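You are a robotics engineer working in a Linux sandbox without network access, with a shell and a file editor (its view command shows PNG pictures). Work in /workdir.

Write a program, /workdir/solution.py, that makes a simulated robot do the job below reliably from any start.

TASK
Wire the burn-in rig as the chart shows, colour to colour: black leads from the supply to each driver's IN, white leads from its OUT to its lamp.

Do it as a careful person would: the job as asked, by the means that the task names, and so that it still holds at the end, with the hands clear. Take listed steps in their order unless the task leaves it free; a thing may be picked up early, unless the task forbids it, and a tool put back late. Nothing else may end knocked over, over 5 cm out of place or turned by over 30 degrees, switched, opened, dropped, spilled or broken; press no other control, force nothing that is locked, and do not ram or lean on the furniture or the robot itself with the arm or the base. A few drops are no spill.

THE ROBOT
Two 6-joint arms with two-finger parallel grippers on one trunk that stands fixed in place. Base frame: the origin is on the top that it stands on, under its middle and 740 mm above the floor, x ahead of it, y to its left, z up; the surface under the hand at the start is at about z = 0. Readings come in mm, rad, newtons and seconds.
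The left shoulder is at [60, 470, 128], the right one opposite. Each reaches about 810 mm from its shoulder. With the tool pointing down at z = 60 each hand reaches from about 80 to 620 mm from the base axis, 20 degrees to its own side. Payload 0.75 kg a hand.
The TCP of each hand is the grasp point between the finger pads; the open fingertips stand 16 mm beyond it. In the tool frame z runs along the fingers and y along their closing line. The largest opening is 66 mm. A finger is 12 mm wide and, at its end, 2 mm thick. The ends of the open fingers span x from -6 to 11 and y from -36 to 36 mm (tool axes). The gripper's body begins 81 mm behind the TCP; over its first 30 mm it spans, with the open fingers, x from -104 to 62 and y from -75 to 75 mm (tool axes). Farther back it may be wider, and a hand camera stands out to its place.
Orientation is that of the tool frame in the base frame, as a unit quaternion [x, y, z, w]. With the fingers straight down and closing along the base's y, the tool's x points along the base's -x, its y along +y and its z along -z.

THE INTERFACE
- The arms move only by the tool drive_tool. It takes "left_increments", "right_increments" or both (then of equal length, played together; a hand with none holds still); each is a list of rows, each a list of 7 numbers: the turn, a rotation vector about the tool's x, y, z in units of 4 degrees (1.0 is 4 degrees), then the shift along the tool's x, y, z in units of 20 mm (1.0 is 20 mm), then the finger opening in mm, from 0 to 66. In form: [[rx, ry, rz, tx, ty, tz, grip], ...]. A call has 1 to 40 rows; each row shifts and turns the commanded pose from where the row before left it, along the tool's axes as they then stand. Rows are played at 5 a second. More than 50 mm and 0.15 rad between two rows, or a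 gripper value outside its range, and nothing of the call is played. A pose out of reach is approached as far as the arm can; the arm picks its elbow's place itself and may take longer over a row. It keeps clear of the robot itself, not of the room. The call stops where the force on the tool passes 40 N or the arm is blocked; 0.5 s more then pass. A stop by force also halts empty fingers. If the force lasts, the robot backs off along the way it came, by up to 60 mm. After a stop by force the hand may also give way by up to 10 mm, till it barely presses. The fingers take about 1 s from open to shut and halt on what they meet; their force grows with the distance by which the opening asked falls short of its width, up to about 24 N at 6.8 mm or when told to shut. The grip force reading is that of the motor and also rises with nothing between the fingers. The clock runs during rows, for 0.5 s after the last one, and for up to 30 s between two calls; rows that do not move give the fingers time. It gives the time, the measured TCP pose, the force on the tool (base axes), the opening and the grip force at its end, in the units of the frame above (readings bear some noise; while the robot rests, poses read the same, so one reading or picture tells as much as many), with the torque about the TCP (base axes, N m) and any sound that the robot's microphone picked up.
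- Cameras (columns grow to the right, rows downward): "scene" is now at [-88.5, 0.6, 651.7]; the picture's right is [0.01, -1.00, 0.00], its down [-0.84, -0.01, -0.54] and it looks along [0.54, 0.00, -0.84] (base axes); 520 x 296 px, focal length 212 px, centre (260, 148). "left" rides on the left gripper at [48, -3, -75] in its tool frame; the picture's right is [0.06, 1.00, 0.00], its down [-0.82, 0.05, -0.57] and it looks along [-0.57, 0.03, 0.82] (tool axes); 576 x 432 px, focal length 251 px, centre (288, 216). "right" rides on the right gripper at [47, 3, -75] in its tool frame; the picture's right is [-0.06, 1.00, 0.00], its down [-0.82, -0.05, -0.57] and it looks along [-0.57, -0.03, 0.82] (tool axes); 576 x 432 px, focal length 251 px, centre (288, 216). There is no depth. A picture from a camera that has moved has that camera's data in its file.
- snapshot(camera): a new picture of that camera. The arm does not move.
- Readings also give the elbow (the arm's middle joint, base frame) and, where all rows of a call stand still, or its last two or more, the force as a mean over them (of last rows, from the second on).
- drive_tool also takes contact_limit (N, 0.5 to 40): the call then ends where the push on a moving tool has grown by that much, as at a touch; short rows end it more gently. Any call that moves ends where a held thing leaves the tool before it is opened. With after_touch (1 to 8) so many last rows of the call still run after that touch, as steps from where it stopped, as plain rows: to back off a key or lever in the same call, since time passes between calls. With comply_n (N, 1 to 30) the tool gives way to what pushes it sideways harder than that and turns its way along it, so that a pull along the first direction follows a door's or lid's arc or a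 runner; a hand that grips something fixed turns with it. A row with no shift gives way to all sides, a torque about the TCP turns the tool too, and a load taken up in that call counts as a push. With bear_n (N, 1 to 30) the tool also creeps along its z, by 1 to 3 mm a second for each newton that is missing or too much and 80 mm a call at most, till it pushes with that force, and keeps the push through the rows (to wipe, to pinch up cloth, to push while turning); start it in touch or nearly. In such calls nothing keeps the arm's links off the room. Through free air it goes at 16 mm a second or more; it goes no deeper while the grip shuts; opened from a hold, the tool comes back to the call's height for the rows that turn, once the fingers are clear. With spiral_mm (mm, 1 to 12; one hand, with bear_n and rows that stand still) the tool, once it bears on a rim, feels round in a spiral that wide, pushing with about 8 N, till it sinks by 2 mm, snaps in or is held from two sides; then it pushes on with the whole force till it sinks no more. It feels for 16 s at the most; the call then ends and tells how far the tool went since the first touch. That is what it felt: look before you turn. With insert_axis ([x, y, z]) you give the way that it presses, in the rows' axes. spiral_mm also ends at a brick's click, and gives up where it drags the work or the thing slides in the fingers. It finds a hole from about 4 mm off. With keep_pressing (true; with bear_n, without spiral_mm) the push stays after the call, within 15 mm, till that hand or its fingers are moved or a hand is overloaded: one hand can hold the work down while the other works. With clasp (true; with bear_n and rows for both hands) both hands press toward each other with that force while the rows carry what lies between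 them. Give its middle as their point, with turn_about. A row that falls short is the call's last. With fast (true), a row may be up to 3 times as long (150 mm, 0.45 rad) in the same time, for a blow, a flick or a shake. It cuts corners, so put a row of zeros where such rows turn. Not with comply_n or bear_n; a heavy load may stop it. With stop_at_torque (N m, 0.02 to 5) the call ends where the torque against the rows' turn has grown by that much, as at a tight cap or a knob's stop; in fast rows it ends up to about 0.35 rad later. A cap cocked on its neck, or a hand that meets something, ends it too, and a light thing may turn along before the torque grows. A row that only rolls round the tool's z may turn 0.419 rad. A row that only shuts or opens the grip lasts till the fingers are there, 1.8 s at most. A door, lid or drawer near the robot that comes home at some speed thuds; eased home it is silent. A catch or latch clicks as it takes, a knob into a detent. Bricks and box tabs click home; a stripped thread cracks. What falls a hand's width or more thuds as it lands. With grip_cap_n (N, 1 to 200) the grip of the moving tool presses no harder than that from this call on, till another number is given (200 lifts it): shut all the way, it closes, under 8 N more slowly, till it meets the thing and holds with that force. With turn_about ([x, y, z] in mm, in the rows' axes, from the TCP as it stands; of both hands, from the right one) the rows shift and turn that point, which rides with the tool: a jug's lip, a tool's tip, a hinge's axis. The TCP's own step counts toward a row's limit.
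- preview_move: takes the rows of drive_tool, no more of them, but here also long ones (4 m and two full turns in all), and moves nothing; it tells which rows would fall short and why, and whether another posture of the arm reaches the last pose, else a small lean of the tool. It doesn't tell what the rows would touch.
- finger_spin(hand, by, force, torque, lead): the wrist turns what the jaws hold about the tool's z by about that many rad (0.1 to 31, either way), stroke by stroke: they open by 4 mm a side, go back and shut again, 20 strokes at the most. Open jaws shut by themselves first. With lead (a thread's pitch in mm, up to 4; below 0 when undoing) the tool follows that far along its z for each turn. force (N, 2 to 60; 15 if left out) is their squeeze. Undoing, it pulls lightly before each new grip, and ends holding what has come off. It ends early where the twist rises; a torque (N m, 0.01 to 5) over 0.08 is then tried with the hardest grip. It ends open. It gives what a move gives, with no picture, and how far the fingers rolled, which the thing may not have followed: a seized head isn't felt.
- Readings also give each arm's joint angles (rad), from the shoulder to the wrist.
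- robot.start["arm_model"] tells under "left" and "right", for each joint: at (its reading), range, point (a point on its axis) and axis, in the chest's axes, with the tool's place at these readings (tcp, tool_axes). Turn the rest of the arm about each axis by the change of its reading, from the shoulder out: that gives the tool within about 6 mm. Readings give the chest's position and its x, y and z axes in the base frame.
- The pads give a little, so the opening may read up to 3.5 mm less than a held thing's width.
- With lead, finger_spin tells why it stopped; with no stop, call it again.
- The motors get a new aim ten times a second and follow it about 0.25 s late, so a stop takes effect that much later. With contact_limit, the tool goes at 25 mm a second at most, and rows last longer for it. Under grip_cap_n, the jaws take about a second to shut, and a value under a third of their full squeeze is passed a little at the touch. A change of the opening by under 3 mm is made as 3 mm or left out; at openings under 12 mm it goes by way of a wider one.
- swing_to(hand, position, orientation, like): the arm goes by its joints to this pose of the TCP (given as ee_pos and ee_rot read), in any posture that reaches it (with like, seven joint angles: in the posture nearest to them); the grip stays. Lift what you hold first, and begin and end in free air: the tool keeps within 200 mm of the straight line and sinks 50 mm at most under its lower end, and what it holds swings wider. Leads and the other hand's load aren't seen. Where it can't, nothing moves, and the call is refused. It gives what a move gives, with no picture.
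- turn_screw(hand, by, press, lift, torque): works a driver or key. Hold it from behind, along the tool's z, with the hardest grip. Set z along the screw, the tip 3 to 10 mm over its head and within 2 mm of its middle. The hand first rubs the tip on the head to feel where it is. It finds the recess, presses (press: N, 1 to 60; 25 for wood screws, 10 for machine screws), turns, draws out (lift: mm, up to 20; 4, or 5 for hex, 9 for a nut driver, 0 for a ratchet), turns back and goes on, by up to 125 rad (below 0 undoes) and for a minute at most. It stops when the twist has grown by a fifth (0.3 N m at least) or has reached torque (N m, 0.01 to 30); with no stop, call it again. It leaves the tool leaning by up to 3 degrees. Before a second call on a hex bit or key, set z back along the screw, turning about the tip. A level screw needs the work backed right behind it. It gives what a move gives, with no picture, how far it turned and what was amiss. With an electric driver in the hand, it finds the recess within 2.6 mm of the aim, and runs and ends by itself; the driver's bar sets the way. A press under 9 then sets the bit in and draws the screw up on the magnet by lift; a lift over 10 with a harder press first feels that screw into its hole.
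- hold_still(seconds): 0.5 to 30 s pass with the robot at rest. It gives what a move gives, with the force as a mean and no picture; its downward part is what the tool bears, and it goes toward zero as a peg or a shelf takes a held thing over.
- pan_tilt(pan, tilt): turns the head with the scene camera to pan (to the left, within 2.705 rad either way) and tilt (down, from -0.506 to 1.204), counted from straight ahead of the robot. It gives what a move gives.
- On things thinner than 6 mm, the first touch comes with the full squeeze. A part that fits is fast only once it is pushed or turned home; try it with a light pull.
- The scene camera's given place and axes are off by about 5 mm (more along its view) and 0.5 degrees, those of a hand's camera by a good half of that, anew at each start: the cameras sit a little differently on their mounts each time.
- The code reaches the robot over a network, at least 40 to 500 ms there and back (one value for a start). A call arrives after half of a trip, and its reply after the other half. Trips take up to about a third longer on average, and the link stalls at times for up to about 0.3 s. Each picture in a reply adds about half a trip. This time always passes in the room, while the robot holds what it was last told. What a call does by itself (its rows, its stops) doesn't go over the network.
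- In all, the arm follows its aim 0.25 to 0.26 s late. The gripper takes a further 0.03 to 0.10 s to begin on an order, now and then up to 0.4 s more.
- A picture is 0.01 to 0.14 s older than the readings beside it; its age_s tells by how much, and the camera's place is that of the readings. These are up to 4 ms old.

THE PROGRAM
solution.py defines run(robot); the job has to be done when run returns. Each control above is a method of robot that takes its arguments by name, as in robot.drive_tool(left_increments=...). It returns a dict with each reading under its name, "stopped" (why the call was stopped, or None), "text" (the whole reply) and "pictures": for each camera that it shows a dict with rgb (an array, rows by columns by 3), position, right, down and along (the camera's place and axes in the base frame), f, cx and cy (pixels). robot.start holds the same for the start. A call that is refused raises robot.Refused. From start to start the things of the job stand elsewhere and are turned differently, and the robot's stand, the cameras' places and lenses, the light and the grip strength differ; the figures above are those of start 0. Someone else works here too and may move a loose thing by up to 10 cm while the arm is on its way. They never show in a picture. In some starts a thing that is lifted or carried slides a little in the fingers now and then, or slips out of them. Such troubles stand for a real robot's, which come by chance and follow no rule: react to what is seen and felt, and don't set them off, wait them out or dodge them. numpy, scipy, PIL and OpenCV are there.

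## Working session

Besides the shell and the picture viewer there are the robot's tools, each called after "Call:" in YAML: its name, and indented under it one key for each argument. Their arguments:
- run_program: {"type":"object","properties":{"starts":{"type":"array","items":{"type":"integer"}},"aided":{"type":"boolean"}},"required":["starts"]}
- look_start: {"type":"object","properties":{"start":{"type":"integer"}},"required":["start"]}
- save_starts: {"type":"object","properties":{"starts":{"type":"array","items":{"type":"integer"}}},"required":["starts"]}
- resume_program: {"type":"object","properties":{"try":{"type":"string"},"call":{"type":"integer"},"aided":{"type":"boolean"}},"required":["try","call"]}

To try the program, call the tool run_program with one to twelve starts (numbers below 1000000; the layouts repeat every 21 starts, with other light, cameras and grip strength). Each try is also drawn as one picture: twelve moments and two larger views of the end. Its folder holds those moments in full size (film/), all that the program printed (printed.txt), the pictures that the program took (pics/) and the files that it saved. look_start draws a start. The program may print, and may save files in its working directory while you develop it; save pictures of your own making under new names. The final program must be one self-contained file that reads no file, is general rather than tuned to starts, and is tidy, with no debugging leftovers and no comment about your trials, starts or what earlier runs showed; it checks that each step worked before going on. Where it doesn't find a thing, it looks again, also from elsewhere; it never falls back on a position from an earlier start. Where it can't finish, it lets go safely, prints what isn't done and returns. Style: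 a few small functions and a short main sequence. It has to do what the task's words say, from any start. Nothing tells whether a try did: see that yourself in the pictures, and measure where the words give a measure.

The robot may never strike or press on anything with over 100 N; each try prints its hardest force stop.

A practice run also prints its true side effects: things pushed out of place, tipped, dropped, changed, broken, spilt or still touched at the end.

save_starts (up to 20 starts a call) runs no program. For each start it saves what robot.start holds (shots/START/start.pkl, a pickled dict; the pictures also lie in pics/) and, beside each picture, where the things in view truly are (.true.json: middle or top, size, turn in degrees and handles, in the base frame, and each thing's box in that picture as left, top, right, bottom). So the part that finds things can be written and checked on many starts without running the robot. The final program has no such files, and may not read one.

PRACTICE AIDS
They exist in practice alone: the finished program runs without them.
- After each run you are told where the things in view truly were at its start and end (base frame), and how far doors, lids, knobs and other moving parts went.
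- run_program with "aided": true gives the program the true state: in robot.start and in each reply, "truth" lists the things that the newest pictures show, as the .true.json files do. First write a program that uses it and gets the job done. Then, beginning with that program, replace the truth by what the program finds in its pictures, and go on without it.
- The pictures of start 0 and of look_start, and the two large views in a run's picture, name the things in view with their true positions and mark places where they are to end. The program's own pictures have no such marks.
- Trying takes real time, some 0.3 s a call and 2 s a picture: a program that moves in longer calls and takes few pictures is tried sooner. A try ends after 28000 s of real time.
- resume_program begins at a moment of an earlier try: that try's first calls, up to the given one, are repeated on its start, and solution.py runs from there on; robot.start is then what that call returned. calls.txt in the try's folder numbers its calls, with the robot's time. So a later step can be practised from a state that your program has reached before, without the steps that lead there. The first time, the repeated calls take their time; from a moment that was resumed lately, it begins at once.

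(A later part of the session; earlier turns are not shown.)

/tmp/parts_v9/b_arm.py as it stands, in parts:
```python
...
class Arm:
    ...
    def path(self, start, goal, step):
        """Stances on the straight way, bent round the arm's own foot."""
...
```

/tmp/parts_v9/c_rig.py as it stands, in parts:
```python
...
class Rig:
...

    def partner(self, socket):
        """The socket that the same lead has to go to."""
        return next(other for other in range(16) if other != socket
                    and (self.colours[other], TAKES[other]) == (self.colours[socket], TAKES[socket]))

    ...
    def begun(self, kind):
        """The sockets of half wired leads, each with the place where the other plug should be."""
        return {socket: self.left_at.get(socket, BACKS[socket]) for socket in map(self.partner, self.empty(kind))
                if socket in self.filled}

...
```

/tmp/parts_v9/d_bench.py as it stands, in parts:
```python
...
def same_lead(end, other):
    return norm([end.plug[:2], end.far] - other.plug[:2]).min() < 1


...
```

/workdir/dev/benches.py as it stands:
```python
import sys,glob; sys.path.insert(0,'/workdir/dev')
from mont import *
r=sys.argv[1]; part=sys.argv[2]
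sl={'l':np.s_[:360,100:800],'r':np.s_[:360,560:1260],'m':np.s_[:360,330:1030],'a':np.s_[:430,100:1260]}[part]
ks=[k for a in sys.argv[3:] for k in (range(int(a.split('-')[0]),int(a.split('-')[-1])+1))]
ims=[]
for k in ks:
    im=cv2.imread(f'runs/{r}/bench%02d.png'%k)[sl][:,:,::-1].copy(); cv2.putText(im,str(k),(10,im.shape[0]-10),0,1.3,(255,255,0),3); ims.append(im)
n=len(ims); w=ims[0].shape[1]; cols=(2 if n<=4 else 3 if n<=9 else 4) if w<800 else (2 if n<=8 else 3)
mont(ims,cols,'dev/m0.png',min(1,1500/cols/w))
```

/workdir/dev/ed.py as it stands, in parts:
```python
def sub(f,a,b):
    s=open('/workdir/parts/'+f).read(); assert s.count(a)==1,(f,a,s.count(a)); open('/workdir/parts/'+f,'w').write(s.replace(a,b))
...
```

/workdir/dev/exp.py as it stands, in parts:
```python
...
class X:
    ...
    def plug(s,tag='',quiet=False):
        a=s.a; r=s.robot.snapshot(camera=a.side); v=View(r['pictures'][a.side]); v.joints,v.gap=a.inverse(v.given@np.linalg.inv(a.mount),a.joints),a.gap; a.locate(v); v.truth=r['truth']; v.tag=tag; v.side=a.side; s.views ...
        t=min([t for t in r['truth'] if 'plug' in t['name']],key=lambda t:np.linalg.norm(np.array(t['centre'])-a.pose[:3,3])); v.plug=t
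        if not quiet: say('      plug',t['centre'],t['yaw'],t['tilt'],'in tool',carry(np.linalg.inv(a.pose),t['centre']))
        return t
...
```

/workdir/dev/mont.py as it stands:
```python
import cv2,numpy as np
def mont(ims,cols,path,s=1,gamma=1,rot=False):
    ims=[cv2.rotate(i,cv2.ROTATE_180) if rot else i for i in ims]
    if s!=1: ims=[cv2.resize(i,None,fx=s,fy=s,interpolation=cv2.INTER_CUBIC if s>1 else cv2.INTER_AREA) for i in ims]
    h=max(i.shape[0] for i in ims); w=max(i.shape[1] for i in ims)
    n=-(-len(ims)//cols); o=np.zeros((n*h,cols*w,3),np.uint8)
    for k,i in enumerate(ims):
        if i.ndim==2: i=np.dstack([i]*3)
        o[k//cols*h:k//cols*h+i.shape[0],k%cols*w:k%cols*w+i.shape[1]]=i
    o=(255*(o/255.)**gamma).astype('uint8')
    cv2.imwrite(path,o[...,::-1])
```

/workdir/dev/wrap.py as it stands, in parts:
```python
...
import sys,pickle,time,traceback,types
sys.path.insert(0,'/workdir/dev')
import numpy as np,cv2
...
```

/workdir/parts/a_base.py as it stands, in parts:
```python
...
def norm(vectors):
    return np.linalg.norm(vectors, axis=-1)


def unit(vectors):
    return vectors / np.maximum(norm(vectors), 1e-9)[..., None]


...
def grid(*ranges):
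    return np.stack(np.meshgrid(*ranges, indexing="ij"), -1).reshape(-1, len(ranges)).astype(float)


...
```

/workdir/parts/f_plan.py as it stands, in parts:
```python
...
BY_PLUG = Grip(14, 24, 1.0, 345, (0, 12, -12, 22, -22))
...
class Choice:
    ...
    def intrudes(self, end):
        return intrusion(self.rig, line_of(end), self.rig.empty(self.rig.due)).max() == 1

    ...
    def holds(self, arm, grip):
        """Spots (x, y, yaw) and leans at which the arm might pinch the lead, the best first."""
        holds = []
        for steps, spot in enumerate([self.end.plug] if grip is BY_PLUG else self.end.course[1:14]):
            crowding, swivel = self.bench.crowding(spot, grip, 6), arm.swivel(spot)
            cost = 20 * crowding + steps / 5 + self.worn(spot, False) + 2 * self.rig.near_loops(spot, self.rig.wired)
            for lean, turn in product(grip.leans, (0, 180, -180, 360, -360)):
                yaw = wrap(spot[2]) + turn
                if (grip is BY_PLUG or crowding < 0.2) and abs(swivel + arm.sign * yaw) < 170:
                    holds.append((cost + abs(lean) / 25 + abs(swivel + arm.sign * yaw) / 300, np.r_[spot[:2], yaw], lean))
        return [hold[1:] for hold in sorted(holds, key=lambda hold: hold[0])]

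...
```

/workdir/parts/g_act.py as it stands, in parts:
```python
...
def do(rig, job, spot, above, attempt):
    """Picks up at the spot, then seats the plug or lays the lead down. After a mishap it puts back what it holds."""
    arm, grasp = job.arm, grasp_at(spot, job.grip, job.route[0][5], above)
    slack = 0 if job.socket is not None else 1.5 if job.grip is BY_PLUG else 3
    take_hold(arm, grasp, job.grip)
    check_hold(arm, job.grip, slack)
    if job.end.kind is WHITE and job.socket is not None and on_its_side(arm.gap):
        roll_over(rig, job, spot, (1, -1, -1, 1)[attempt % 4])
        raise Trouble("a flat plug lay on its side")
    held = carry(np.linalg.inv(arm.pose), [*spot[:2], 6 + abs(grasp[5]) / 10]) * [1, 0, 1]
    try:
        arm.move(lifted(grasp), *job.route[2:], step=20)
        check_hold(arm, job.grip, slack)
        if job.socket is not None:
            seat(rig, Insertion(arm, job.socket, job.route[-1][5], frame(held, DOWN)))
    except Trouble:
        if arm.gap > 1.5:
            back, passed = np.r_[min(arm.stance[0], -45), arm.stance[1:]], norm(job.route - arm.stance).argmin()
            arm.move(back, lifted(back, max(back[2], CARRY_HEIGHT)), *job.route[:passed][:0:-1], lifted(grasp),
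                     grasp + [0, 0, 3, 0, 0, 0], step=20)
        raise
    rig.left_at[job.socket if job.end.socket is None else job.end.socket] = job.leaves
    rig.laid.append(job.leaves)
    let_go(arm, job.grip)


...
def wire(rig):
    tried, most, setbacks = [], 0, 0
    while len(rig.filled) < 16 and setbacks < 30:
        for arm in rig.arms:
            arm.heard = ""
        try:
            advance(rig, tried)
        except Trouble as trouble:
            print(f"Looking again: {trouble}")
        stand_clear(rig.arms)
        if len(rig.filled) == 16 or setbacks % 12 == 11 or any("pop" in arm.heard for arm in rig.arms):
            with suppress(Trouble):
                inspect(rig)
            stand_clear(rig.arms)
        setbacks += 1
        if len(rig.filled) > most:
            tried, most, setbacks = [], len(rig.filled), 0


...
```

```bash
cd /workdir; cat > /tmp/e.py <<'E'
import sys; sys.path.insert(0,'/workdir/dev')
from ed import *
sub('g_act.py','''    rig.left_at[job.socket if job.end.socket is None else job.end.socket] = job.leaves
    rig.laid.append(job.leaves)
''','''    rig.note(job)
''')
sub('c_rig.py','''    def partner(self, socket):''','''    def note(self, job):
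        """Remembers where a job has left a loose plug."""
        sockets = [socket for socket in (job.socket, job.end.socket) if socket is not None]
        if not sockets:
            self.laid.append(job.leaves)
        elif len(sockets) == 1:
            self.left_at[sockets[0]] = job.leaves

    def partner(self, socket):''')
sub('g_act.py',"setbacks < 30","setbacks < 45")
E
python3 /tmp/e.py; awk 'length>120{print FILENAME": "FNR": "length": "$0}' parts/*.py; cat dev/ed.py; python3 -m pyflakes --version 2>&1 | head -1
```

```text
parts/b_arm.py: 16: 124:         axes, points, self.zero, self.limits = (np.array(model[key])[self.USED] for key in ("axis", "point", "at", "range"))
parts/d_bench.py: 34: 126:         self.taken = cv2.morphologyEx(self.tinted * (np.maximum(*self.shows.values()) > 0.4), cv2.MORPH_OPEN, np.ones((3, 3)))
parts/d_bench.py: 152: 123:         """The ends that clear plugs make which were not joined. If just two are left, they are taken to be of one lead."""
parts/d_bench.py: 163: 122:         """The loose ends of a kind; begun tells, for each socket of a half wired lead, where its other plug should be."""
parts/d_bench.py: 219: 129:             levels = [3 * bench.at(bench.shows[end.kind], line[norm(line - place) < 12]).min() for end, line in zip(pair, lines)]
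parts/e_fit.py: 50: 123:         *ranges, turns = (at + np.arange(-count, count + 1) * step for at, count, step in zip(best, spans // steps, steps))
parts/f_plan.py: 66: 129:         self.covers = any(same_lead(end, upper) and (lower.kind is rig.due or self.intrudes(lower)) for upper, lower, _ in piles)
parts/f_plan.py: 90: 124:         aside = [other.plug[1] + other.far[1] - end.plug[1] - end.far[1] for other in self.others if other.kind is end.kind]
parts/f_plan.py: 120: 121:         """The cost of what follows when these plugs go into the socket: a cable that curls, a far plug that lies ill."""
parts/f_plan.py: 198: 121:         """Places for the plug, where the far plug would then lie, and how much less of a hindrance the lead would be."""
parts/f_plan.py: 224: 122:                     holds.append((cost + abs(lean) / 25 + abs(swivel + arm.sign * yaw) / 300, np.r_[spot[:2], yaw], lean))
parts/f_plan.py: 252: 125:         yield from (job for job in offers if job.socket is None or job.end.socket is not None or not rig.begun(job.end.kind))
parts/g_act.py: 23: 126:         if near.at(np.maximum(near.tinted, near.shows[kind]), lay(spot, grid(range(-10, 11, 2), range(-5, 6)))).mean() < 0.82:
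parts/g_act.py: 54: 121:     """Rolls a plug off its side, with the lead held so high that the far plug follows, and lets it tip onto its face."""
def sub(f,a,b):
    s=open('/workdir/parts/'+f).read(); assert s.count(a)==1,(f,a,s.count(a)); open('/workdir/parts/'+f,'w').write(s.replace(a,b))
def between(f,a,b,new):
    s=open('/workdir/parts/'+f).read(); i=s.index(a); j=s.index(b,i) if b else len(s); open('/workdir/parts/'+f,'w').write(s[:i]+new+s[j:])
python3.13: No module named pyflakes
```

```bash
cd /workdir; cat > /tmp/e.py <<'E'
import sys; sys.path.insert(0,'/workdir/dev')
from ed import *
sub('b_arm.py','''        axes, points, self.zero, self.limits = (np.array(model[key])[self.USED] for key in ("axis", "point", "at", "range"))
        self.axes, self.points = unit(axes), points + chest
''','''        axes, points, zero, limits = (np.array(model[key])[self.USED] for key in ("axis", "point", "at", "range"))
        self.axes, self.points, self.zero, self.limits = unit(axes), points + chest, zero, limits
''')
sub('d_bench.py','''        self.taken = cv2.morphologyEx(self.tinted * (np.maximum(*self.shows.values()) > 0.4), cv2.MORPH_OPEN, np.ones((3, 3)))
''','''        stands_out = np.maximum(*self.shows.values()) > 0.4
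        self.taken = cv2.morphologyEx(self.tinted * stands_out, cv2.MORPH_OPEN, np.ones((3, 3)))
''')
sub('d_bench.py','"""The ends that clear plugs make which were not joined. If just two are left, they are taken to be of one lead."""','"""The ends made by clear plugs that were not joined. If just two are left, they are of one lead."""')
sub('d_bench.py','"""The loose ends of a kind; begun tells, for each socket of a half wired lead, where its other plug should be."""','"""The loose ends of a kind; begun maps the socket of a half wired lead to where its other plug should be."""')
sub('d_bench.py','''            levels = [3 * bench.at(bench.shows[end.kind], line[norm(line - place) < 12]).min() for end, line in zip(pair, lines)]
''','''            levels = [3 * bench.at(bench.shows[end.kind], line[norm(line - place) < 12]).min()
                      for end, line in zip(pair, lines)]
''')
sub('e_fit.py','''        *ranges, turns = (at + np.arange(-count, count + 1) * step for at, count, step in zip(best, spans // steps, steps))
''','''        *ranges, turns = (at + np.arange(-count, count + 1) * step
                          for at, count, step in zip(best, spans // steps, steps))
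''')
sub('f_plan.py','''        self.covers = any(same_lead(end, upper) and (lower.kind is rig.due or self.intrudes(lower)) for upper, lower, _ in piles)
''','''        self.covers = any(same_lead(end, upper) and (lower.kind is rig.due or self.intrudes(lower))
                          for upper, lower, _ in piles)
''')
sub('f_plan.py','''        aside = [other.plug[1] + other.far[1] - end.plug[1] - end.far[1] for other in self.others if other.kind is end.kind]
''','''        aside = [other.plug[1] + other.far[1] - end.plug[1] - end.far[1]
                 for other in self.others if other.kind is end.kind]
''')
sub('f_plan.py','"""The cost of what follows when these plugs go into the socket: a cable that curls, a far plug that lies ill."""','"""The cost of what follows when these plugs go into the socket: a curled cable, a badly placed far plug."""')
sub('f_plan.py','"""Places for the plug, where the far plug would then lie, and how much less of a hindrance the lead would be."""','"""Places for the plug, where the far plug would then lie, and how much less the lead would hinder there."""')
sub('f_plan.py','''                if (grip is BY_PLUG or crowding < 0.2) and abs(swivel + arm.sign * yaw) < 170:
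                    holds.append((cost + abs(lean) / 25 + abs(swivel + arm.sign * yaw) / 300, np.r_[spot[:2], yaw], lean))
''','''                wrist = abs(swivel + arm.sign * yaw)
                if (grip is BY_PLUG or crowding < 0.2) and wrist < 170:
                    holds.append((cost + abs(lean) / 25 + wrist / 300, np.r_[spot[:2], yaw], lean))
''')
sub('f_plan.py','''        yield from (job for job in offers if job.socket is None or job.end.socket is not None or not rig.begun(job.end.kind))
''','''        for job in offers:
            if job.socket is None or job.end.socket is not None or not rig.begun(job.end.kind):
                yield job
''')
sub('g_act.py','''        if near.at(np.maximum(near.tinted, near.shows[kind]), lay(spot, grid(range(-10, 11, 2), range(-5, 6)))).mean() < 0.82:
''','''        body = lay(spot, grid(range(-10, 11, 2), range(-5, 6)))
        if near.at(np.maximum(near.tinted, near.shows[kind]), body).mean() < 0.82:
''')
sub('g_act.py','"""Rolls a plug off its side, with the lead held so high that the far plug follows, and lets it tip onto its face."""','"""Rolls a plug off its side and lets it tip onto its face; the lead is held high, so the far plug follows."""')
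E
python3 /tmp/e.py; awk 'length>120{print FILENAME": "FNR": "length": "$0}' parts/*.py; python3 dev/mk.py; rm -rf /tmp/parts_v10; cp -r parts /tmp/parts_v10; python3 dev/opt.py 039_start94 5 -n 6
```

```text
1271 lines
cycle 5 [(array([-52.,  39.]), array([-152.,  495.])), (array([-152.,  495.]), array([-52.,  39.]))]
    4.5 [-130.   27.  276.] l black plug shift [-190.  -13.]
    6.0 [-130.   27.  276.] l black cable shift [-190.  -13.]
    9.7 [-153.  340.   93.] l black plug shift [-393.  180.]
   10.9 [-52.  39. 279.] l black plug shift [-252. -121.]
   12.8 [-52.  39. 279.] l black cable shift [-192.  -21.]
   14.1 [-152.  495.  106.] l white plug shift [-152.  455.]
```

Call:
run_program:
  starts: [107,109,120,122,115,136,112,116,119,124,117,121]

```text
start 107: the program ran to its end; ended at 2814 s after 1852 calls; force stops 0; side effects: none; picture: runs/040_start107/film.png
truly, at the start (base frame, mm): black lead middle [292.0, 149.0, 3.0]; round plug middle [279.0, 303.0, 6.0], turned -4.0 degrees; round plug middle [292.0, -6.0, 6.0], turned 175.0 degrees; black lead middle [378.0, -303.0, 4.0]; round plug middle [335.0, -152.0, 6.0], turned 15.0 degrees; round plug middle [408.0, -456.0, 6.0], turned -174.0 degrees; black lead middle [393.0, 133.0, 3.0]; round plug middle [388.0, 290.0, 6.0], turned 1.0 degrees; round plug middle [395.0, -23.0, 6.0], turned -179.0 degrees; black lead middle [364.0, -239.0, 3.0]; round plug middle [382.0, -84.0, 6.0], turned -4.0 degrees; round plug middle [353.0, -395.0, 6.0], turned 179.0 degrees; white lead middle [282.0, 251.0, 4.0]; flat plug middle [333.0, 428.0, 6.0], turned -11.0 degrees; flat plug middle [250.0, 74.0, 6.0], turned -168.0 degrees; white lead middle [215.0, -359.0, 3.0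]
truly, at the end (base frame, mm): black lead middle [336.0, 64.0, 24.0]; round plug middle [407.0, -29.0, 36.0], turned -89.0 degrees; black lead middle [322.0, -136.0, 24.0]; round plug middle [407.0, -113.0, 36.0], turned -89.0 degrees; round plug middle [407.0, -167.0, 36.0], turned -90.0 degrees; black lead middle [323.0, 48.0, 23.0]; round plug middle [407.0, 67.0, 36.0], turned -90.0 degrees; round plug middle [407.0, 13.0, 35.0], turned -90.0 degrees; black lead middle [341.0, -160.0, 20.0]; round plug middle [407.0, -71.0, 36.0], turned -91.0 degrees; round plug middle [407.0, -257.0, 37.0], turned -177.0 degrees; white lead middle [315.0, 189.0, 18.0]; flat plug middle [407.0, 269.0, 36.0], turned -90.0 degrees; flat plug middle [407.0, 109.0, 36.0], turned -90.0 degrees; white lead middle [330.0, -330.0, 28.0]; flat plug middle [407.0, -453.0, 36.0], turned -90.0 degrees
All eight leads are plugged in.

start 109: the program ran to its end; ended at 2367 s after 1591 calls; force stops 0; side effects: none; picture: runs/040_start109/film.png
truly, at the start (base frame, mm): black lead middle [291.0, 121.0, 3.0]; round plug middle [255.0, 273.0, 6.0], turned 13.0 degrees; round plug middle [325.0, -31.0, 6.0], turned -167.0 degrees; black lead middle [227.0, -232.0, 3.0]; round plug middle [224.0, -76.0, 6.0], turned 0.0 degrees; round plug middle [226.0, -388.0, 6.0], turned -180.0 degrees; black lead middle [310.0, 281.0, 3.0]; round plug middle [307.0, 125.0, 6.0], turned 179.0 degrees; black lead middle [321.0, -276.0, 3.0]; round plug middle [340.0, -121.0, 6.0], turned -7.0 degrees; round plug middle [299.0, -431.0, 6.0], turned 172.0 degrees; white lead middle [185.0, 306.0, 3.0]; flat plug middle [208.0, 490.0, 6.0], turned -7.0 degrees; flat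 plug middle [159.0, 121.0, 6.0], turned 172.0 degrees; white lead middle [271.0, -338.0, 3.0]; flat plug middle [255.0, -153.0, 6.0], turned 4.0 degrees
truly, at the end (base frame, mm): black lead middle [272.0, 87.0, 23.0]; round plug middle [357.0, 117.0, 36.0], turned -90.0 degrees; round plug middle [357.0, 63.0, 36.0], turned -90.0 degrees; black lead middle [274.0, -86.0, 19.0]; round plug middle [357.0, -63.0, 36.0], turned -90.0 degrees; round plug middle [357.0, -117.0, 36.0], turned -90.0 degrees; black lead middle [288.0, 115.0, 23.0]; round plug middle [357.0, 207.0, 36.0], turned -90.0 degrees; round plug middle [357.0, 21.0, 36.0], turned -90.0 degrees; black lead middle [288.0, -114.0, 25.0]; round plug middle [357.0, -21.0, 36.0], turned -90.0 degrees; round plug middle [357.0, -207.0, 36.0], turned -90.0 degrees; white lead middle [265.0, 240.0, 17.0]; flat plug middle [357.0, 319.0, 35.0], turned -90.0 degrees; flat plug middle [357.0, 159.0, 36.0], turned -90.0 degrees; white lead middle [283.0, -280.0, 18.0]
All eight leads are plugged in.

start 120: the program ran to its end; ended at 2785 s after 1830 calls; force stops 0; side effects: none; picture: runs/040_start120/film.png
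truly, at the start (base frame, mm): black lead middle [290.0, 240.0, 3.0]; round plug middle [292.0, 397.0, 6.0], turned -1.0 degrees; round plug middle [285.0, 84.0, 6.0], turned 179.0 degrees; black lead middle [330.0, -77.0, 3.0]; round plug middle [368.0, 75.0, 6.0], turned -15.0 degrees; round plug middle [289.0, -227.0, 6.0], turned 165.0 degrees; black lead middle [399.0, 318.0, 3.0]; round plug middle [409.0, 474.0, 6.0], turned -4.0 degrees; round plug middle [386.0, 162.0, 6.0], turned 176.0 degrees; black lead middle [370.0, -200.0, 3.0]; round plug middle [384.0, -44.0, 6.0], turned -6.0 degrees; round plug middle [353.0, -355.0, 6.0], turned 174.0 degrees; white lead middle [163.0, 146.0, 3.0]; flat plug middle [188.0, 328.0, 6.0], turned -22.0 degrees; flat plug middle [173.0, -39.0, 6.0], turned -171.0 degrees; white lead middle [129.0, -120.0, 3.0]
truly, at the end (base frame, mm): black lead middle [323.0, 146.0, 20.0]; round plug middle [407.0, 113.0, 35.0], turned -90.0 degrees; black lead middle [337.0, -64.0, 26.0]; round plug middle [407.0, 29.0, 36.0], turned -90.0 degrees; round plug middle [407.0, -157.0, 36.0], turned -90.0 degrees; black lead middle [344.0, 167.0, 19.0]; round plug middle [407.0, 71.0, 36.0], turned -90.0 degrees; round plug middle [407.0, 257.0, 36.0], turned -90.0 degrees; black lead middle [324.0, -48.0, 19.0]; round plug middle [407.0, -13.0, 36.0], turned -90.0 degrees; round plug middle [407.0, -67.0, 36.0], turned -90.0 degrees; white lead middle [314.0, 376.0, 18.0]; flat plug middle [407.0, 453.0, 36.0], turned -90.0 degrees; flat plug middle [407.0, 299.0, 36.0], turned -90.0 degrees; white lead middle [330.0, -231.0, 27.0]; flat plug middle [407.0, -109.0, 36.0], turned -90.0 degrees
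All eight leads are plugged in.

start 122: the program ran to its end; ended at 3148 s after 1953 calls; force stops 0; side effects: none; picture: runs/040_start122/film.png
truly, at the start (base frame, mm): black lead middle [280.0, 137.0, 3.0]; round plug middle [266.0, 293.0, 6.0], turned 5.0 degrees; round plug middle [293.0, -18.0, 6.0], turned -175.0 degrees; black lead middle [326.0, -335.0, 3.0]; round plug middle [369.0, -185.0, 6.0], turned -16.0 degrees; round plug middle [281.0, -485.0, 6.0], turned 164.0 degrees; black lead middle [391.0, 126.0, 3.0]; round plug middle [383.0, 282.0, 6.0], turned 3.0 degrees; round plug middle [397.0, -31.0, 6.0], turned -178.0 degrees; black lead middle [389.0, -278.0, 3.0]; round plug middle [410.0, -124.0, 6.0], turned -8.0 degrees; round plug middle [365.0, -433.0, 6.0], turned 172.0 degrees; white lead middle [141.0, 120.0, 3.0]; flat plug middle [164.0, 304.0, 6.0], turned -8.0 degrees; flat plug middle [114.0, -65.0, 6.0], turned 172.0 degrees; white lead middle [219.0, -369.0, 3.0]
truly, at the end (base frame, mm): black lead middle [322.0, 45.0, 24.0]; round plug middle [406.0, 67.0, 37.0], turned -91.0 degrees; round plug middle [407.0, 13.0, 36.0], turned -90.0 degrees; black lead middle [323.0, -136.0, 20.0]; round plug middle [407.0, -113.0, 36.0], turned -90.0 degrees; round plug middle [407.0, -167.0, 36.0], turned -90.0 degrees; black lead middle [338.0, 63.0, 23.0]; round plug middle [407.0, 157.0, 36.0], turned -90.0 degrees; round plug middle [407.0, -29.0, 36.0], turned -91.0 degrees; black lead middle [337.0, -164.0, 27.0]; round plug middle [407.0, -71.0, 36.0], turned -90.0 degrees; round plug middle [407.0, -257.0, 36.0], turned -90.0 degrees; white lead middle [314.0, 276.0, 18.0]; flat plug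 middle [407.0, 353.0, 36.0], turned -90.0 degrees; flat plug middle [407.0, 199.0, 35.0], turned -90.0 degrees; white lead middle [330.0, -331.0, 27.0]
Looking again: the left hand holds 16.8 mm and not 14
All eight leads are plugged in.

start 115: the program ran to its end; ended at 2431 s after 1366 calls; force stops 0; side effects: none; picture: runs/040_start115/film.png
truly, at the start (base frame, mm): black lead middle [280.0, 234.0, 3.0]; round plug middle [268.0, 390.0, 6.0], turned 4.0 degrees; round plug middle [289.0, 78.0, 6.0], turned -176.0 degrees; black lead middle [248.0, -141.0, 4.0]; round plug middle [284.0, 10.0, 6.0], turned -6.0 degrees; round plug middle [213.0, -291.0, 6.0], turned 180.0 degrees; black lead middle [353.0, 246.0, 3.0]; round plug middle [336.0, 402.0, 6.0], turned 6.0 degrees; round plug middle [366.0, 91.0, 6.0], turned -174.0 degrees; black lead middle [306.0, -162.0, 3.0]; round plug middle [322.0, -7.0, 6.0], turned -7.0 degrees; round plug middle [287.0, -317.0, 6.0], turned 173.0 degrees; white lead middle [325.0, 369.0, 3.0]; flat plug middle [268.0, 546.0, 6.0], turned 17.0 degrees; flat plug middle [379.0, 191.0, 6.0], turned -163.0 degrees; white lead middle [129.0, -65.0, 3.0]
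truly, at the end (base frame, mm): black lead middle [337.0, 165.0, 22.0]; round plug middle [407.0, 257.0, 36.0], turned 11.0 degrees; round plug middle [407.0, 71.0, 36.0], turned -147.0 degrees; black lead middle [323.0, -45.0, 23.0]; round plug middle [407.0, -13.0, 36.0], turned -90.0 degrees; round plug middle [407.0, -67.0, 36.0], turned -90.0 degrees; black lead middle [330.0, 128.0, 28.0]; round plug middle [407.0, 113.0, 37.0], turned -90.0 degrees; round plug middle [407.0, 167.0, 36.0], turned -90.0 degrees; black lead middle [338.0, -64.0, 24.0]; round plug middle [407.0, 29.0, 36.0], turned -89.0 degrees; round plug middle [407.0, -157.0, 36.0], turned -90.0 degrees; white lead middle [314.0, 289.0, 18.0]; flat plug middle [406.0, 369.0, 36.0], turned -90.0 degrees; flat plug middle [407.0, 209.0, 36.0], turned -90.0 degrees; white lead middle [309.0, -235.0, 19.0]
All eight leads are plugged in.

start 136: the program ran to its end; ended at 2401 s after 1505 calls; force stops 1, the hardest at 40 N; side effects: none; picture: runs/040_start136/film.png
truly, at the start (base frame, mm): black lead middle [280.0, 234.0, 3.0]; round plug middle [268.0, 390.0, 6.0], turned 4.0 degrees; round plug middle [289.0, 78.0, 6.0], turned -176.0 degrees; black lead middle [248.0, -141.0, 4.0]; round plug middle [284.0, 10.0, 6.0], turned -6.0 degrees; round plug middle [213.0, -291.0, 6.0], turned 180.0 degrees; black lead middle [353.0, 246.0, 3.0]; round plug middle [336.0, 402.0, 6.0], turned 6.0 degrees; round plug middle [366.0, 91.0, 6.0], turned -174.0 degrees; black lead middle [306.0, -162.0, 3.0]; round plug middle [322.0, -7.0, 6.0], turned -7.0 degrees; round plug middle [287.0, -317.0, 6.0], turned 173.0 degrees; white lead middle [325.0, 369.0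, 3.0]; flat plug middle [268.0, 546.0, 6.0], turned 17.0 degrees; flat plug middle [379.0, 191.0, 6.0], turned -163.0 degrees; white lead middle [129.0, -65.0, 3.0]
truly, at the end (base frame, mm): black lead middle [338.0, 164.0, 25.0]; round plug middle [407.0, 257.0, 36.0], turned -90.0 degrees; round plug middle [407.0, 71.0, 36.0], turned -90.0 degrees; black lead middle [323.0, -44.0, 24.0]; round plug middle [407.0, -13.0, 36.0], turned -90.0 degrees; round plug middle [407.0, -67.0, 36.0], turned -90.0 degrees; black lead middle [322.0, 137.0, 25.0]; round plug middle [406.0, 167.0, 36.0], turned -90.0 degrees; round plug middle [407.0, 113.0, 36.0], turned -90.0 degrees; black lead middle [338.0, -64.0, 24.0]; round plug middle [407.0, 29.0, 36.0], turned -90.0 degrees; white lead middle [315.0, 289.0, 18.0]; flat plug middle [407.0, 369.0, 36.0], turned -90.0 degrees; flat plug middle [407.0, 209.0, 36.0], turned -90.0 degrees; white lead middle [308.0, -235.0, 19.0]; flat plug middle [407.0, -199.0, 36.0], turned -90.0 degrees
Looking again: the left arm did not get there: stopped in row 1 (left hand): the force on the tool passed its limit at 40 N (the readings are from after the stop); the commanded pose is now the measured one
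All eight leads are plugged in.

start 112: the program ran to its end; ended at 2374 s after 1530 calls; force stops 0; side effects: none; picture: runs/040_start112/film.png
truly, at the start (base frame, mm): black lead middle [387.0, 241.0, 3.0]; round plug middle [395.0, 397.0, 6.0], turned -3.0 degrees; round plug middle [377.0, 85.0, 6.0], turned 177.0 degrees; black lead middle [284.0, -258.0, 4.0]; round plug middle [293.0, -102.0, 6.0], turned -1.0 degrees; round plug middle [278.0, -414.0, 6.0], turned -176.0 degrees; black lead middle [346.0, 59.0, 3.0]; round plug middle [309.0, 211.0, 6.0], turned 13.0 degrees; round plug middle [380.0, -94.0, 6.0], turned -167.0 degrees; black lead middle [267.0, -189.0, 3.0]; round plug middle [274.0, -34.0, 6.0], turned 5.0 degrees; round plug middle [254.0, -343.0, 6.0], turned -176.0 degrees; white lead middle [133.0, 64.0, 3.0]; flat plug middle [83.0, 243.0, 6.0], turned 18.0 degrees; flat plug middle [160.0, -119.0, 6.0], turned -175.0 degrees; white lead middle [133.0, -149.0, 3.0]
truly, at the end (base frame, mm): black lead middle [346.0, 56.0, 22.0]; round plug middle [407.0, -29.0, 36.0], turned -91.0 degrees; black lead middle [337.0, -164.0, 26.0]; round plug middle [407.0, -71.0, 36.0], turned -89.0 degrees; black lead middle [323.0, 47.0, 21.0]; round plug middle [407.0, 67.0, 36.0], turned -90.0 degrees; round plug middle [407.0, 13.0, 36.0], turned -90.0 degrees; black lead middle [322.0, -143.0, 25.0]; round plug middle [407.0, -113.0, 36.0], turned -90.0 degrees; round plug middle [407.0, -167.0, 36.0], turned -90.0 degrees; white lead middle [315.0, 190.0, 19.0]; flat plug middle [407.0, 109.0, 36.0], turned -90.0 degrees; white lead middle [330.0, -331.0, 26.0]; flat plug middle [407.0, -453.0, 36.0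], turned -90.0 degrees; white lead middle [314.0, 276.0, 18.0]; flat plug middle [407.0, 199.0, 36.0], turned -90.0 degrees
All eight leads are plugged in.

start 116: the program ran to its end; ended at 2497 s after 1740 calls; force stops 0; side effects: none; picture: runs/040_start116/film.png
truly, at the start (base frame, mm): black lead middle [359.0, 172.0, 3.0]; round plug middle [359.0, 328.0, 6.0], turned -1.0 degrees; round plug middle [356.0, 15.0, 6.0], turned 179.0 degrees; black lead middle [289.0, -278.0, 3.0]; round plug middle [287.0, -122.0, 6.0], turned 0.0 degrees; round plug middle [289.0, -434.0, 6.0], turned -180.0 degrees; black lead middle [315.0, 129.0, 3.0]; round plug middle [322.0, 285.0, 6.0], turned -3.0 degrees; round plug middle [305.0, -27.0, 6.0], turned 177.0 degrees; black lead middle [383.0, -141.0, 3.0]; round plug middle [400.0, 14.0, 6.0], turned -6.0 degrees; round plug middle [363.0, -296.0, 6.0], turned 171.0 degrees; white lead middle [149.0, 179.0, 3.0]; flat plug middle [145.0, 365.0, 6.0], turned 1.0 degrees; flat plug middle [150.0, -7.0, 6.0], turned -179.0 degrees; white lead middle [187.0, -339.0, 3.0]
truly, at the end (base frame, mm): black lead middle [323.0, 46.0, 22.0]; round plug middle [407.0, 67.0, 36.0], turned -90.0 degrees; round plug middle [407.0, 13.0, 36.0], turned -90.0 degrees; black lead middle [337.0, -165.0, 29.0]; round plug middle [407.0, -71.0, 36.0], turned -89.0 degrees; black lead middle [338.0, 64.0, 24.0]; round plug middle [407.0, -29.0, 36.0], turned -90.0 degrees; black lead middle [328.0, -141.0, 22.0]; round plug middle [407.0, -113.0, 36.0], turned -89.0 degrees; white lead middle [314.0, 275.0, 18.0]; flat plug middle [407.0, 199.0, 36.0], turned -90.0 degrees; white lead middle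 [308.0, -335.0, 19.0]; flat plug middle [407.0, -299.0, 36.0], turned -90.0 degrees; flat plug middle [406.0, -369.0, 36.0], turned -90.0 degrees; white lead middle [315.0, 189.0, 18.0]; white lead middle [331.0, -331.0, 24.0]
All eight leads are plugged in.

start 119: the program ran to its end; ended at 2952 s after 2128 calls; force stops 0; side effects: none; picture: runs/040_start119/film.png
truly, at the start (base frame, mm): black lead middle [386.0, 151.0, 3.0]; round plug middle [383.0, 307.0, 6.0], turned 1.0 degrees; round plug middle [387.0, -5.0, 6.0], turned -179.0 degrees; black lead middle [361.0, -237.0, 3.0]; round plug middle [359.0, -81.0, 6.0], turned 0.0 degrees; round plug middle [361.0, -394.0, 7.0], turned -178.0 degrees; black lead middle [329.0, 210.0, 3.0]; round plug middle [283.0, 359.0, 6.0], turned 16.0 degrees; round plug middle [372.0, 59.0, 6.0], turned -164.0 degrees; black lead middle [368.0, -304.0, 3.0]; round plug middle [409.0, -153.0, 6.0], turned -15.0 degrees; round plug middle [325.0, -454.0, 6.0], turned 165.0 degrees; white lead middle [149.0, 69.0, 3.0]; flat plug middle [192.0, 249.0, 6.0], turned -12.0 degrees; flat plug middle [104.0, -111.0, 6.0], turned 172.0 degrees; white lead middle [237.0, -162.0, 3.0]
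truly, at the end (base frame, mm): black lead middle [337.0, 64.0, 26.0]; round plug middle [407.0, 157.0, 36.0], turned -90.0 degrees; round plug middle [407.0, -29.0, 36.0], turned -91.0 degrees; black lead middle [337.0, -164.0, 26.0]; round plug middle [407.0, -71.0, 36.0], turned -90.0 degrees; round plug middle [407.0, -257.0, 36.0], turned -90.0 degrees; black lead middle [324.0, 46.0, 19.0]; round plug middle [407.0, 67.0, 36.0], turned -90.0 degrees; round plug middle [407.0, 13.0, 36.0], turned -90.0 degrees; black lead middle [324.0, -147.0, 19.0]; round plug middle [407.0, -113.0, 36.0], turned -90.0 degrees; round plug middle [407.0, -167.0, 36.0], turned -90.0 degrees; white lead middle [314.0, 276.0, 17.0]; flat plug middle [407.0, 353.0, 36.0], turned -90.0 degrees; flat plug middle [407.0, 199.0, 36.0], turned -90.0 degrees; white lead middle [330.0, -331.0, 26.0]
All eight leads are plugged in.

start 124: the program ran to its end; ended at 2523 s after 1721 calls; force stops 0; side effects: none; picture: runs/040_start124/film.png
truly, at the start (base frame, mm): black lead middle [378.0, 224.0, 4.0]; round plug middle [383.0, 380.0, 8.0], turned -2.0 degrees; round plug middle [371.0, 68.0, 6.0], turned 179.0 degrees; black lead middle [281.0, -78.0, 3.0]; round plug middle [284.0, 78.0, 6.0], turned -2.0 degrees; round plug middle [275.0, -234.0, 6.0], turned 178.0 degrees; black lead middle [345.0, 302.0, 3.0]; round plug middle [363.0, 457.0, 6.0], turned -10.0 degrees; round plug middle [327.0, 147.0, 6.0], turned 174.0 degrees; black lead middle [314.0, -184.0, 3.0]; round plug middle [297.0, -29.0, 6.0], turned 6.0 degrees; round plug middle [327.0, -340.0, 6.0], turned -174.0 degrees; white lead middle [172.0, 308.0, 3.0]; flat plug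 middle [203.0, 492.0, 6.0], turned -10.0 degrees; flat plug middle [138.0, 125.0, 6.0], turned 170.0 degrees; white lead middle [221.0, -253.0, 3.0]
truly, at the end (base frame, mm): black lead middle [322.0, 137.0, 24.0]; round plug middle [407.0, 167.0, 36.0], turned -90.0 degrees; round plug middle [407.0, 113.0, 36.0], turned -90.0 degrees; black lead middle [336.0, -65.0, 26.0]; round plug middle [407.0, -157.0, 36.0], turned -90.0 degrees; round plug middle [407.0, 29.0, 36.0], turned -90.0 degrees; black lead middle [338.0, 164.0, 24.0]; round plug middle [407.0, 257.0, 36.0], turned -90.0 degrees; round plug middle [407.0, 71.0, 36.0], turned -90.0 degrees; black lead middle [323.0, -46.0, 19.0]; round plug middle [407.0, -13.0, 36.0], turned -90.0 degrees; round plug middle [407.0, -67.0, 36.0], turned -90.0 degrees; white lead middle [313.0, 375.0, 18.0]; flat plug middle [407.0, 453.0, 36.0], turned -89.0 degrees; flat plug middle [407.0, 299.0, 36.0], turned -90.0 degrees; white lead middle [331.0, -231.0, 23.0]
All eight leads are plugged in.

start 117: the program ran to its end; ended at 2600 s after 1577 calls; force stops 0; side effects: none; picture: runs/040_start117/film.png
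truly, at the start (base frame, mm): black lead middle [400.0, 157.0, 3.0]; round plug middle [389.0, 313.0, 6.0], turned 4.0 degrees; round plug middle [412.0, 1.0, 6.0], turned -176.0 degrees; black lead middle [323.0, -89.0, 3.0]; round plug middle [274.0, 59.0, 6.0], turned 15.0 degrees; round plug middle [374.0, -237.0, 6.0], turned -163.0 degrees; black lead middle [400.0, 305.0, 3.0]; round plug middle [384.0, 461.0, 6.0], turned 5.0 degrees; round plug middle [412.0, 150.0, 6.0], turned -175.0 degrees; black lead middle [324.0, -209.0, 5.0]; round plug middle [356.0, -57.0, 6.0], turned -6.0 degrees; round plug middle [279.0, -358.0, 6.0], turned 168.0 degrees; white lead middle [183.0, 333.0, 3.0]; flat plug middle [200.0, 518.0, 6.0], turned -6.0 degrees; flat plug middle [163.0, 148.0, 6.0], turned 174.0 degrees; white lead middle [161.0, -113.0, 3.0]
truly, at the end (base frame, mm): black lead middle [337.0, 164.0, 26.0]; round plug middle [407.0, 257.0, 36.0], turned -90.0 degrees; round plug middle [407.0, 71.0, 36.0], turned -90.0 degrees; black lead middle [338.0, -64.0, 24.0]; round plug middle [407.0, 29.0, 36.0], turned -90.0 degrees; round plug middle [407.0, -157.0, 36.0], turned -90.0 degrees; black lead middle [324.0, 147.0, 19.0]; round plug middle [407.0, 167.0, 36.0], turned -91.0 degrees; round plug middle [407.0, 113.0, 36.0], turned -90.0 degrees; black lead middle [323.0, -46.0, 23.0]; round plug middle [407.0, -13.0, 36.0], turned -90.0 degrees; round plug middle [407.0, -67.0, 36.0], turned -90.0 degrees; white lead middle [315.0, 288.0, 19.0]; flat plug middle [407.0, 369.0, 36.0], turned -90.0 degrees; flat plug middle [407.0, 209.0, 36.0], turned -90.0 degrees; white lead middle [309.0, -234.0, 19.0]
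All eight leads are plugged in.

start 121: the program ran to its end; ended at 2609 s after 1750 calls; force stops 0; side effects: none; picture: runs/040_start121/film.png
truly, at the start (base frame, mm): black lead middle [336.0, 196.0, 4.0]; round plug middle [285.0, 343.0, 6.0], turned 11.0 degrees; round plug middle [400.0, 54.0, 6.0], turned -157.0 degrees; black lead middle [371.0, -181.0, 3.0]; round plug middle [386.0, -25.0, 6.0], turned -5.0 degrees; round plug middle [366.0, -336.0, 8.0], turned -172.0 degrees; black lead middle [360.0, 169.0, 3.0]; round plug middle [367.0, 319.0, 6.0], turned 15.0 degrees; round plug middle [341.0, 18.0, 6.0], turned -172.0 degrees; black lead middle [338.0, -294.0, 3.0]; round plug middle [365.0, -141.0, 6.0], turned -13.0 degrees; round plug middle [336.0, -450.0, 7.0], turned -174.0 degrees; white lead middle [146.0, 198.0, 3.0]; flat plug middle [188.0, 375.0, 6.0], turned -2.0 degrees; flat plug middle [106.0, 21.0, 6.0], turned -175.0 degrees; white lead middle [258.0, -217.0, 3.0]
truly, at the end (base frame, mm): black lead middle [336.0, 64.0, 27.0]; round plug middle [407.0, -29.0, 36.0], turned -90.0 degrees; black lead middle [322.0, -141.0, 20.0]; round plug middle [406.0, -113.0, 36.0], turned -89.0 degrees; round plug middle [406.0, -167.0, 36.0], turned -90.0 degrees; black lead middle [324.0, 49.0, 20.0]; round plug middle [407.0, 67.0, 36.0], turned -90.0 degrees; round plug middle [407.0, 13.0, 36.0], turned -90.0 degrees; black lead middle [339.0, -164.0, 19.0]; round plug middle [407.0, -71.0, 36.0], turned -90.0 degrees; white lead middle [314.0, 276.0, 18.0]; flat plug middle [407.0, 199.0, 36.0], turned -90.0 degrees; white lead middle [308.0, -334.0, 19.0]; flat plug middle [407.0, -369.0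, 36.0], turned -90.0 degrees; white lead middle [314.0, 189.0, 19.0]; white lead middle [332.0, -331.0, 21.0]
All eight leads are plugged in.
```

```bash
cd /workdir; python3 dev/s.py 040; grep -B22 -A12 "TROUBLE" runs/040_start136/fine.txt | cut -c1-160 | head -60; python3 dev/pr.py 040 | sed 's/np.float64//g; s/[()]//g' | head -14
```

```text
040_start107 c26 f15  p p B B B B p B s B p p p B p B B W W W W W W p W W 
      12:heard pop do; 12:inspected 5; 26:inspected 16; end real 1714 cpu 177
040_start109 c26 f15  p B B B B p p p B B B B W W p p W p W p W p W p W W 
      26:inspected 16; end real 1501 cpu 162
040_start112 c24 f15  p p B s s B B B B B p p B B W Wx W W p W W p W W 
      24:inspected 16; end real 1510 cpu 171
040_start115 c20 f15  B B B B p p p p B B B(6) B W W W W W W W W 
      20:inspected 16; end real 1427 cpu 144
040_start116 c28 f15  p p p p B B B B p p s p B B p p B B W W W W p W W p W W 
      28:inspected 16; end real 1603 cpu 185
040_start117 c24 f15  p p B B B B p p s B B B B W W p W W p Wx(-5) W p W W 
      24:inspected 16; end real 1617 cpu 172
040_start119 c26 f15  p p p p p p B B B B p p s B B B B W W p W W W W W W 
      26:inspected 16; end real 1791 cpu 206
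040_start120 c26 f15  p B B B B B p p p p s s p B B B W W W W p W W p W W 
      26:inspected 16; end real 1676 cpu 190
040_start121 c25 f15  p p B B(5) B B p p p B B p B B W W p W W p W W p W W 
      25:inspected 16; end real 1622 cpu 173
040_start122 c31 f15  p p p p B B p p p p p B B p p p B B p B B W W W p W! W W W W W 
      26:the left hand holds 16.8 mm and not 14; 31:inspected 16; end real 1869 cpu 222
040_start124 c28 f15  p p p p p p B B B B p p p s p B B(6) B B W W W W W W p W W 
      28:inspected 16; end real 1620 cpu 183
040_start136 c22 f15  B B B B p p p p B B B B W W W W W W W! p W W 
      19:the left arm did not get there: stopped in row 1 (left hand): the force on ; 22:inspected 16; end real 1445 cpu 144
     2026.1 sweep l [-201.   222.8  182.1  -90.1   -7.9    0.4] 66.1 [4.1, -7.2, 0.7]  
     2028.2 sweep l [-202.2  306.6  179.5  -89.9   -9.9    0.5] 66.1 [5.0, -5.2, 1.7]  
     2030.3 sweep l [-203.7  386.8  182.3  -89.7  -11.7    1. ] 66.1 [6.2, -4.0, 1.6]  
     2032.4 sweep l [-204.4  468.3  183.   -90.   -13.9    1.2] 66.1 [6.5, -1.7, 4.6]  
     2036.6 park l [-177.   372.9  298.7   -0.     0.1   -0.1] 66.1 [-4.2, 1.2, -6.8]  
     2042.3 sweep r [-195.1  -72.5  176.1   90.1   -3.5   -0.1] 66.1 [0.6, 0.8, 2.0]  
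     2044.6 sweep r [-194.1 -156.   177.1   90.3   -4.8    0. ] 66.1 [4.2, 10.8, 1.9]  
     2046.7 sweep r [-193.5 -239.4  181.    89.9   -6.5   -0.4] 66.1 [3.5, 8.7, 2.9]  
     2048.8 sweep r [-195.7 -320.8  183.3   90.2   -8.1   -0.3] 66.1 [4.5, 8.2, 1.7]  
     2050.9 sweep r [-191.3 -399.7  181.6   90.2  -10.    -0.5] 66.1 [4.5, 5.7, 0.8]  
     2053.1 sweep r [-192.  -482.9  183.1   90.2  -11.7   -0.7] 66.1 [4.9, 3.1, 0.8]  
     2055.1 sweep r [-191.1 -565.1  182.9   89.9  -13.9   -1.4] 66.1 [5.5, 1.7, 3.8]  
     2059.0 park r [-165.7 -469.5  300.1   -0.1    0.     0.2] 66.1 [-3.5, -2.1, -6.4]  
  leads white 2 []
  job l white plug [-175.6  401.9   81.3] lean 0.0 -> 403 [-75 403   0   0]
     2064.3 look_closely l [-176.7  402.    99.9   81.5   -0.2   -0.3] 66.1 [0.3, -0.3, 4.9]  
   close [-0.6  1.   0.8] crowding 0.00
     2065.9 take_hold l [-176.9  400.9   88.9   82.3    0.1   -0.4] 24.1 [-0.8, 0.7, 4.5]  
     2067.7 take_hold l [-177.5  400.4   34.1   81.9    0.    -0.2] 24.1 [0.3, -0.5, 5.1]  
     2069.8 take_hold l [-177.3  401.6   16.2   82.2   -0.1   -0.2] 24.1 [0.2, -0.1, 6.1]  
     2070.9 take_hold l [-177.3  401.6   16.1   82.2   -0.1   -0.2] 24.4 [2.0, 0.1, 4.8]  
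     2072.0 take_hold l [-180.6  402.2   16.4   81.8    0.1    0.2] 16.0 [-1.2, 0.7, -0.1]  stopped in row 1 (left hand): the force on the tool passed its limit
  TROUBLE in drive : the left arm did not get there: stopped in row 1 (left hand): the force on the tool passed its limit at 40 N (the readings are from after t
     2073.7 stand_clear l [-180.5  402.2   16.5   81.9    0.1    0.1] 23.8 [-2.9, 0.8, 2.0]  
     2075.7 stand_clear l [-182.5  402.6  104.2   81.9   -0.2   -0. ] 23.8 [1.8, -1.3, -6.5]  
     2079.1 park l [-175.2  371.8  295.8    0.1   -0.6    0.4] 65.8 [-4.5, 1.3, -5.8]  
     2080.0 anchor l [-175.1  371.8  295.9   -0.    -0.6    0.4] 65.8 [0.5, -0.8, 2.5]  
== cycle 20 filled 14 t 2080.0 call 1296 real 1281
     2085.8 sweep l [-196.9  -25.   178.9  -90.1   -3.4   -0.2] 65.8 [-5.6, 12.6, -4.5]  
     2088.1 sweep l [-197.3   57.9  178.4  -90.    -5.    -0.1] 65.8 [4.4, -10.8, 2.5]  
     2090.3 sweep l [-200.3  140.9  180.3  -90.3   -6.1    0.3] 65.8 [3.4, -8.7, 1.3]  
     2092.4 sweep l [-202.   222.5  180.2  -89.8   -8.     0.5] 65.8 [4.1, -6.0, 0.9]  
     2094.5 sweep l [-203.8  301.5  180.8  -90.1   -9.6    0.5] 65.8 [5.0, -6.5, 2.0]  
     2096.6 sweep l [-204.9  382.9  180.6  -89.9  -11.7    1. ] 65.8 [5.1, -3.8, 1.9]  
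     2098.7 sweep l [-205.2  466.9  178.9  -90.   -14.     1. ] 65.8 [5.1, -1.1, 3.8]  
['black', 1, True, 94, 'white', 1, True, 86, 'white', 2, True, 5, 'black', 2, True, 3, 'white', 3, True, 3, 'white', 4, True, 2, 'white', 4, False, 2]
black steps [2, 51, 3, 33, 1, 10, 5, 1, 0, 1, 4, 1]
 circles 1 94 mean steps 2.3 end 9.9 +- 0.5
 circles 2 3 mean steps 2.3 end 10.1 +- 0.6
white steps [2, 44, 1, 28, 3, 17, 4, 6, 5, 1]
 circles 1 86 mean steps 2.0 end 8.7 +- 0.6
 circles 2 5 mean steps 2.2 end 8.5 +- 0.6
 circles 3 3 mean steps 2.3 end 8.8 +- 0.5
white False 4 [0.4, 0.7, 1.2, 2.0, 0.8, 1.5, 2.0, 1.0, 1.4, 1.6, 1.0, 1.1, 1.5] [2.2, 2.3] 2.5 -1.4 040_start112
white False 4 [0.6, 0.7, 0.8, 0.9, 1.0, 1.0, 1.0, 1.2, 1.2, 1.2, 1.1, 1.5, 1.5] [1.5, 1.6] 1.5 -0.3 040_start117

white True 3 [0.2, 0.4, 0.4, 0.4, 1.9, 2.0, 2.7, 3.6, 3.8, 4.5] [5.2, 9.3] 9.4 -0.7 040_start117
white True 3 [0.7, 1.3, 1.3, 2.0, 1.8, 1.7, 2.2, 1.1, 2.1, 3.2] [3.9, 4.8, 8.6] 8.8 -0.7 040_start120
white True 3 [1.4, 1.3, 2.0, 2.3, 1.5, 1.7, 2.4, 1.5, 2.5, 4.2] [4.7, 7.7] 8.2 0.0 040_start122
```

```bash
cd /workdir; grep -h "TROUBLE" runs/03[3-9]_*/detail.txt runs/040_*/detail.txt | sed 's/[0-9.]\+ N/# N/; s/row [0-9]*/row #/' | cut -c1-110 | sort | uniq -c | sort -rn | head -40; grep -h "heard" runs/03[3-9]_*/detail.txt runs/040_*/detail.txt | sort | uniq -c; grep -B14 -A3 "heard pop" runs/040_start107/detail.txt | cut -c1-150; python3 dev/benches.py 040_start107 a 9-14
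```

```text
     21   TROUBLE in advance : no lead can be taken hold of
     15   TROUBLE in do : a flat plug lay on its side
      5   TROUBLE in drive : the right arm did not get there: it fell short
      5   TROUBLE in drive : the left arm did not get there: stopped in row # (left hand): the force on the tool passe
      2   TROUBLE in check_hold : the left hand holds 16.8 mm and not 14
      2   TROUBLE in check_hold : the left hand holds 0.0 mm and not 14
      1   TROUBLE in seat : the plug does not go into the red lamp's socket for the white lead
      1   TROUBLE in seat : the plug does not go into the red driver's socket for the white lead
      1   TROUBLE in seat : the plug does not go into the red driver's socket for the black lead
      1   TROUBLE in seat : the plug does not go into the green driver's socket for the white lead
      1   TROUBLE in seat : the plug does not go into the blue driver's socket for the black lead
      1   TROUBLE in drive : the right arm did not get there: stopped in row # (right hand): the force on the tool pas
      1   TROUBLE in drive : the left arm did not get there: it fell short
      1   TROUBLE in check_hold : the left hand holds 3.4 mm and not 14
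      1   TROUBLE in check_hold : the left hand holds 2.9 mm and not 14
      1   TROUBLE in check_hold : the left hand holds 18.0 mm and not 14
      1   TROUBLE in check_hold : the left hand holds 15.7 mm and not 14
      3   heard pop do
      2   heard pop, pop do
      1   heard thud take_hold
  pile white [-161.5 -122.5] on black [ -39.1 -181.1]
  pile white [-371.8  201.7] on white [-161.   482.1]
  job r black plug [-331.3 -203.5   23.6] lean 0.0 -> shift [-253.1  117.3  -24.5    0. ]
   close [2.9 1.3 0. ] crowding 0.00
   held 13.0 off [ 0.2 -0.1 -0.2  0.3  0.1 -0. ]
== cycle 12 filled 6 t 1209.8 call 824 real 809
  leads black 2 []
  leads white 8 []
   height [-169.5  382.6] [-372.2  201.7  222.2] 1.2
   height [-169.5  382.6] [-160.8  481.8   83.4] -1.3
  pile white [-372.2  201.7] on white [-160.8  481.8]
  job l black plug [-252.8  118.4  -28.8] lean 0.0 -> shift [-354.   220.   -50.9    0. ]
   close [ 1.5 -1.9  3. ] crowding 0.00
   held 12.7 off [ 1.  -1.2 -0.2  0.1  0.4 -0.1]
  heard pop do
   inspected 5
== cycle 13 filled 5 t 1336.3 call 895 real 873
  leads black 2 [-21]
```

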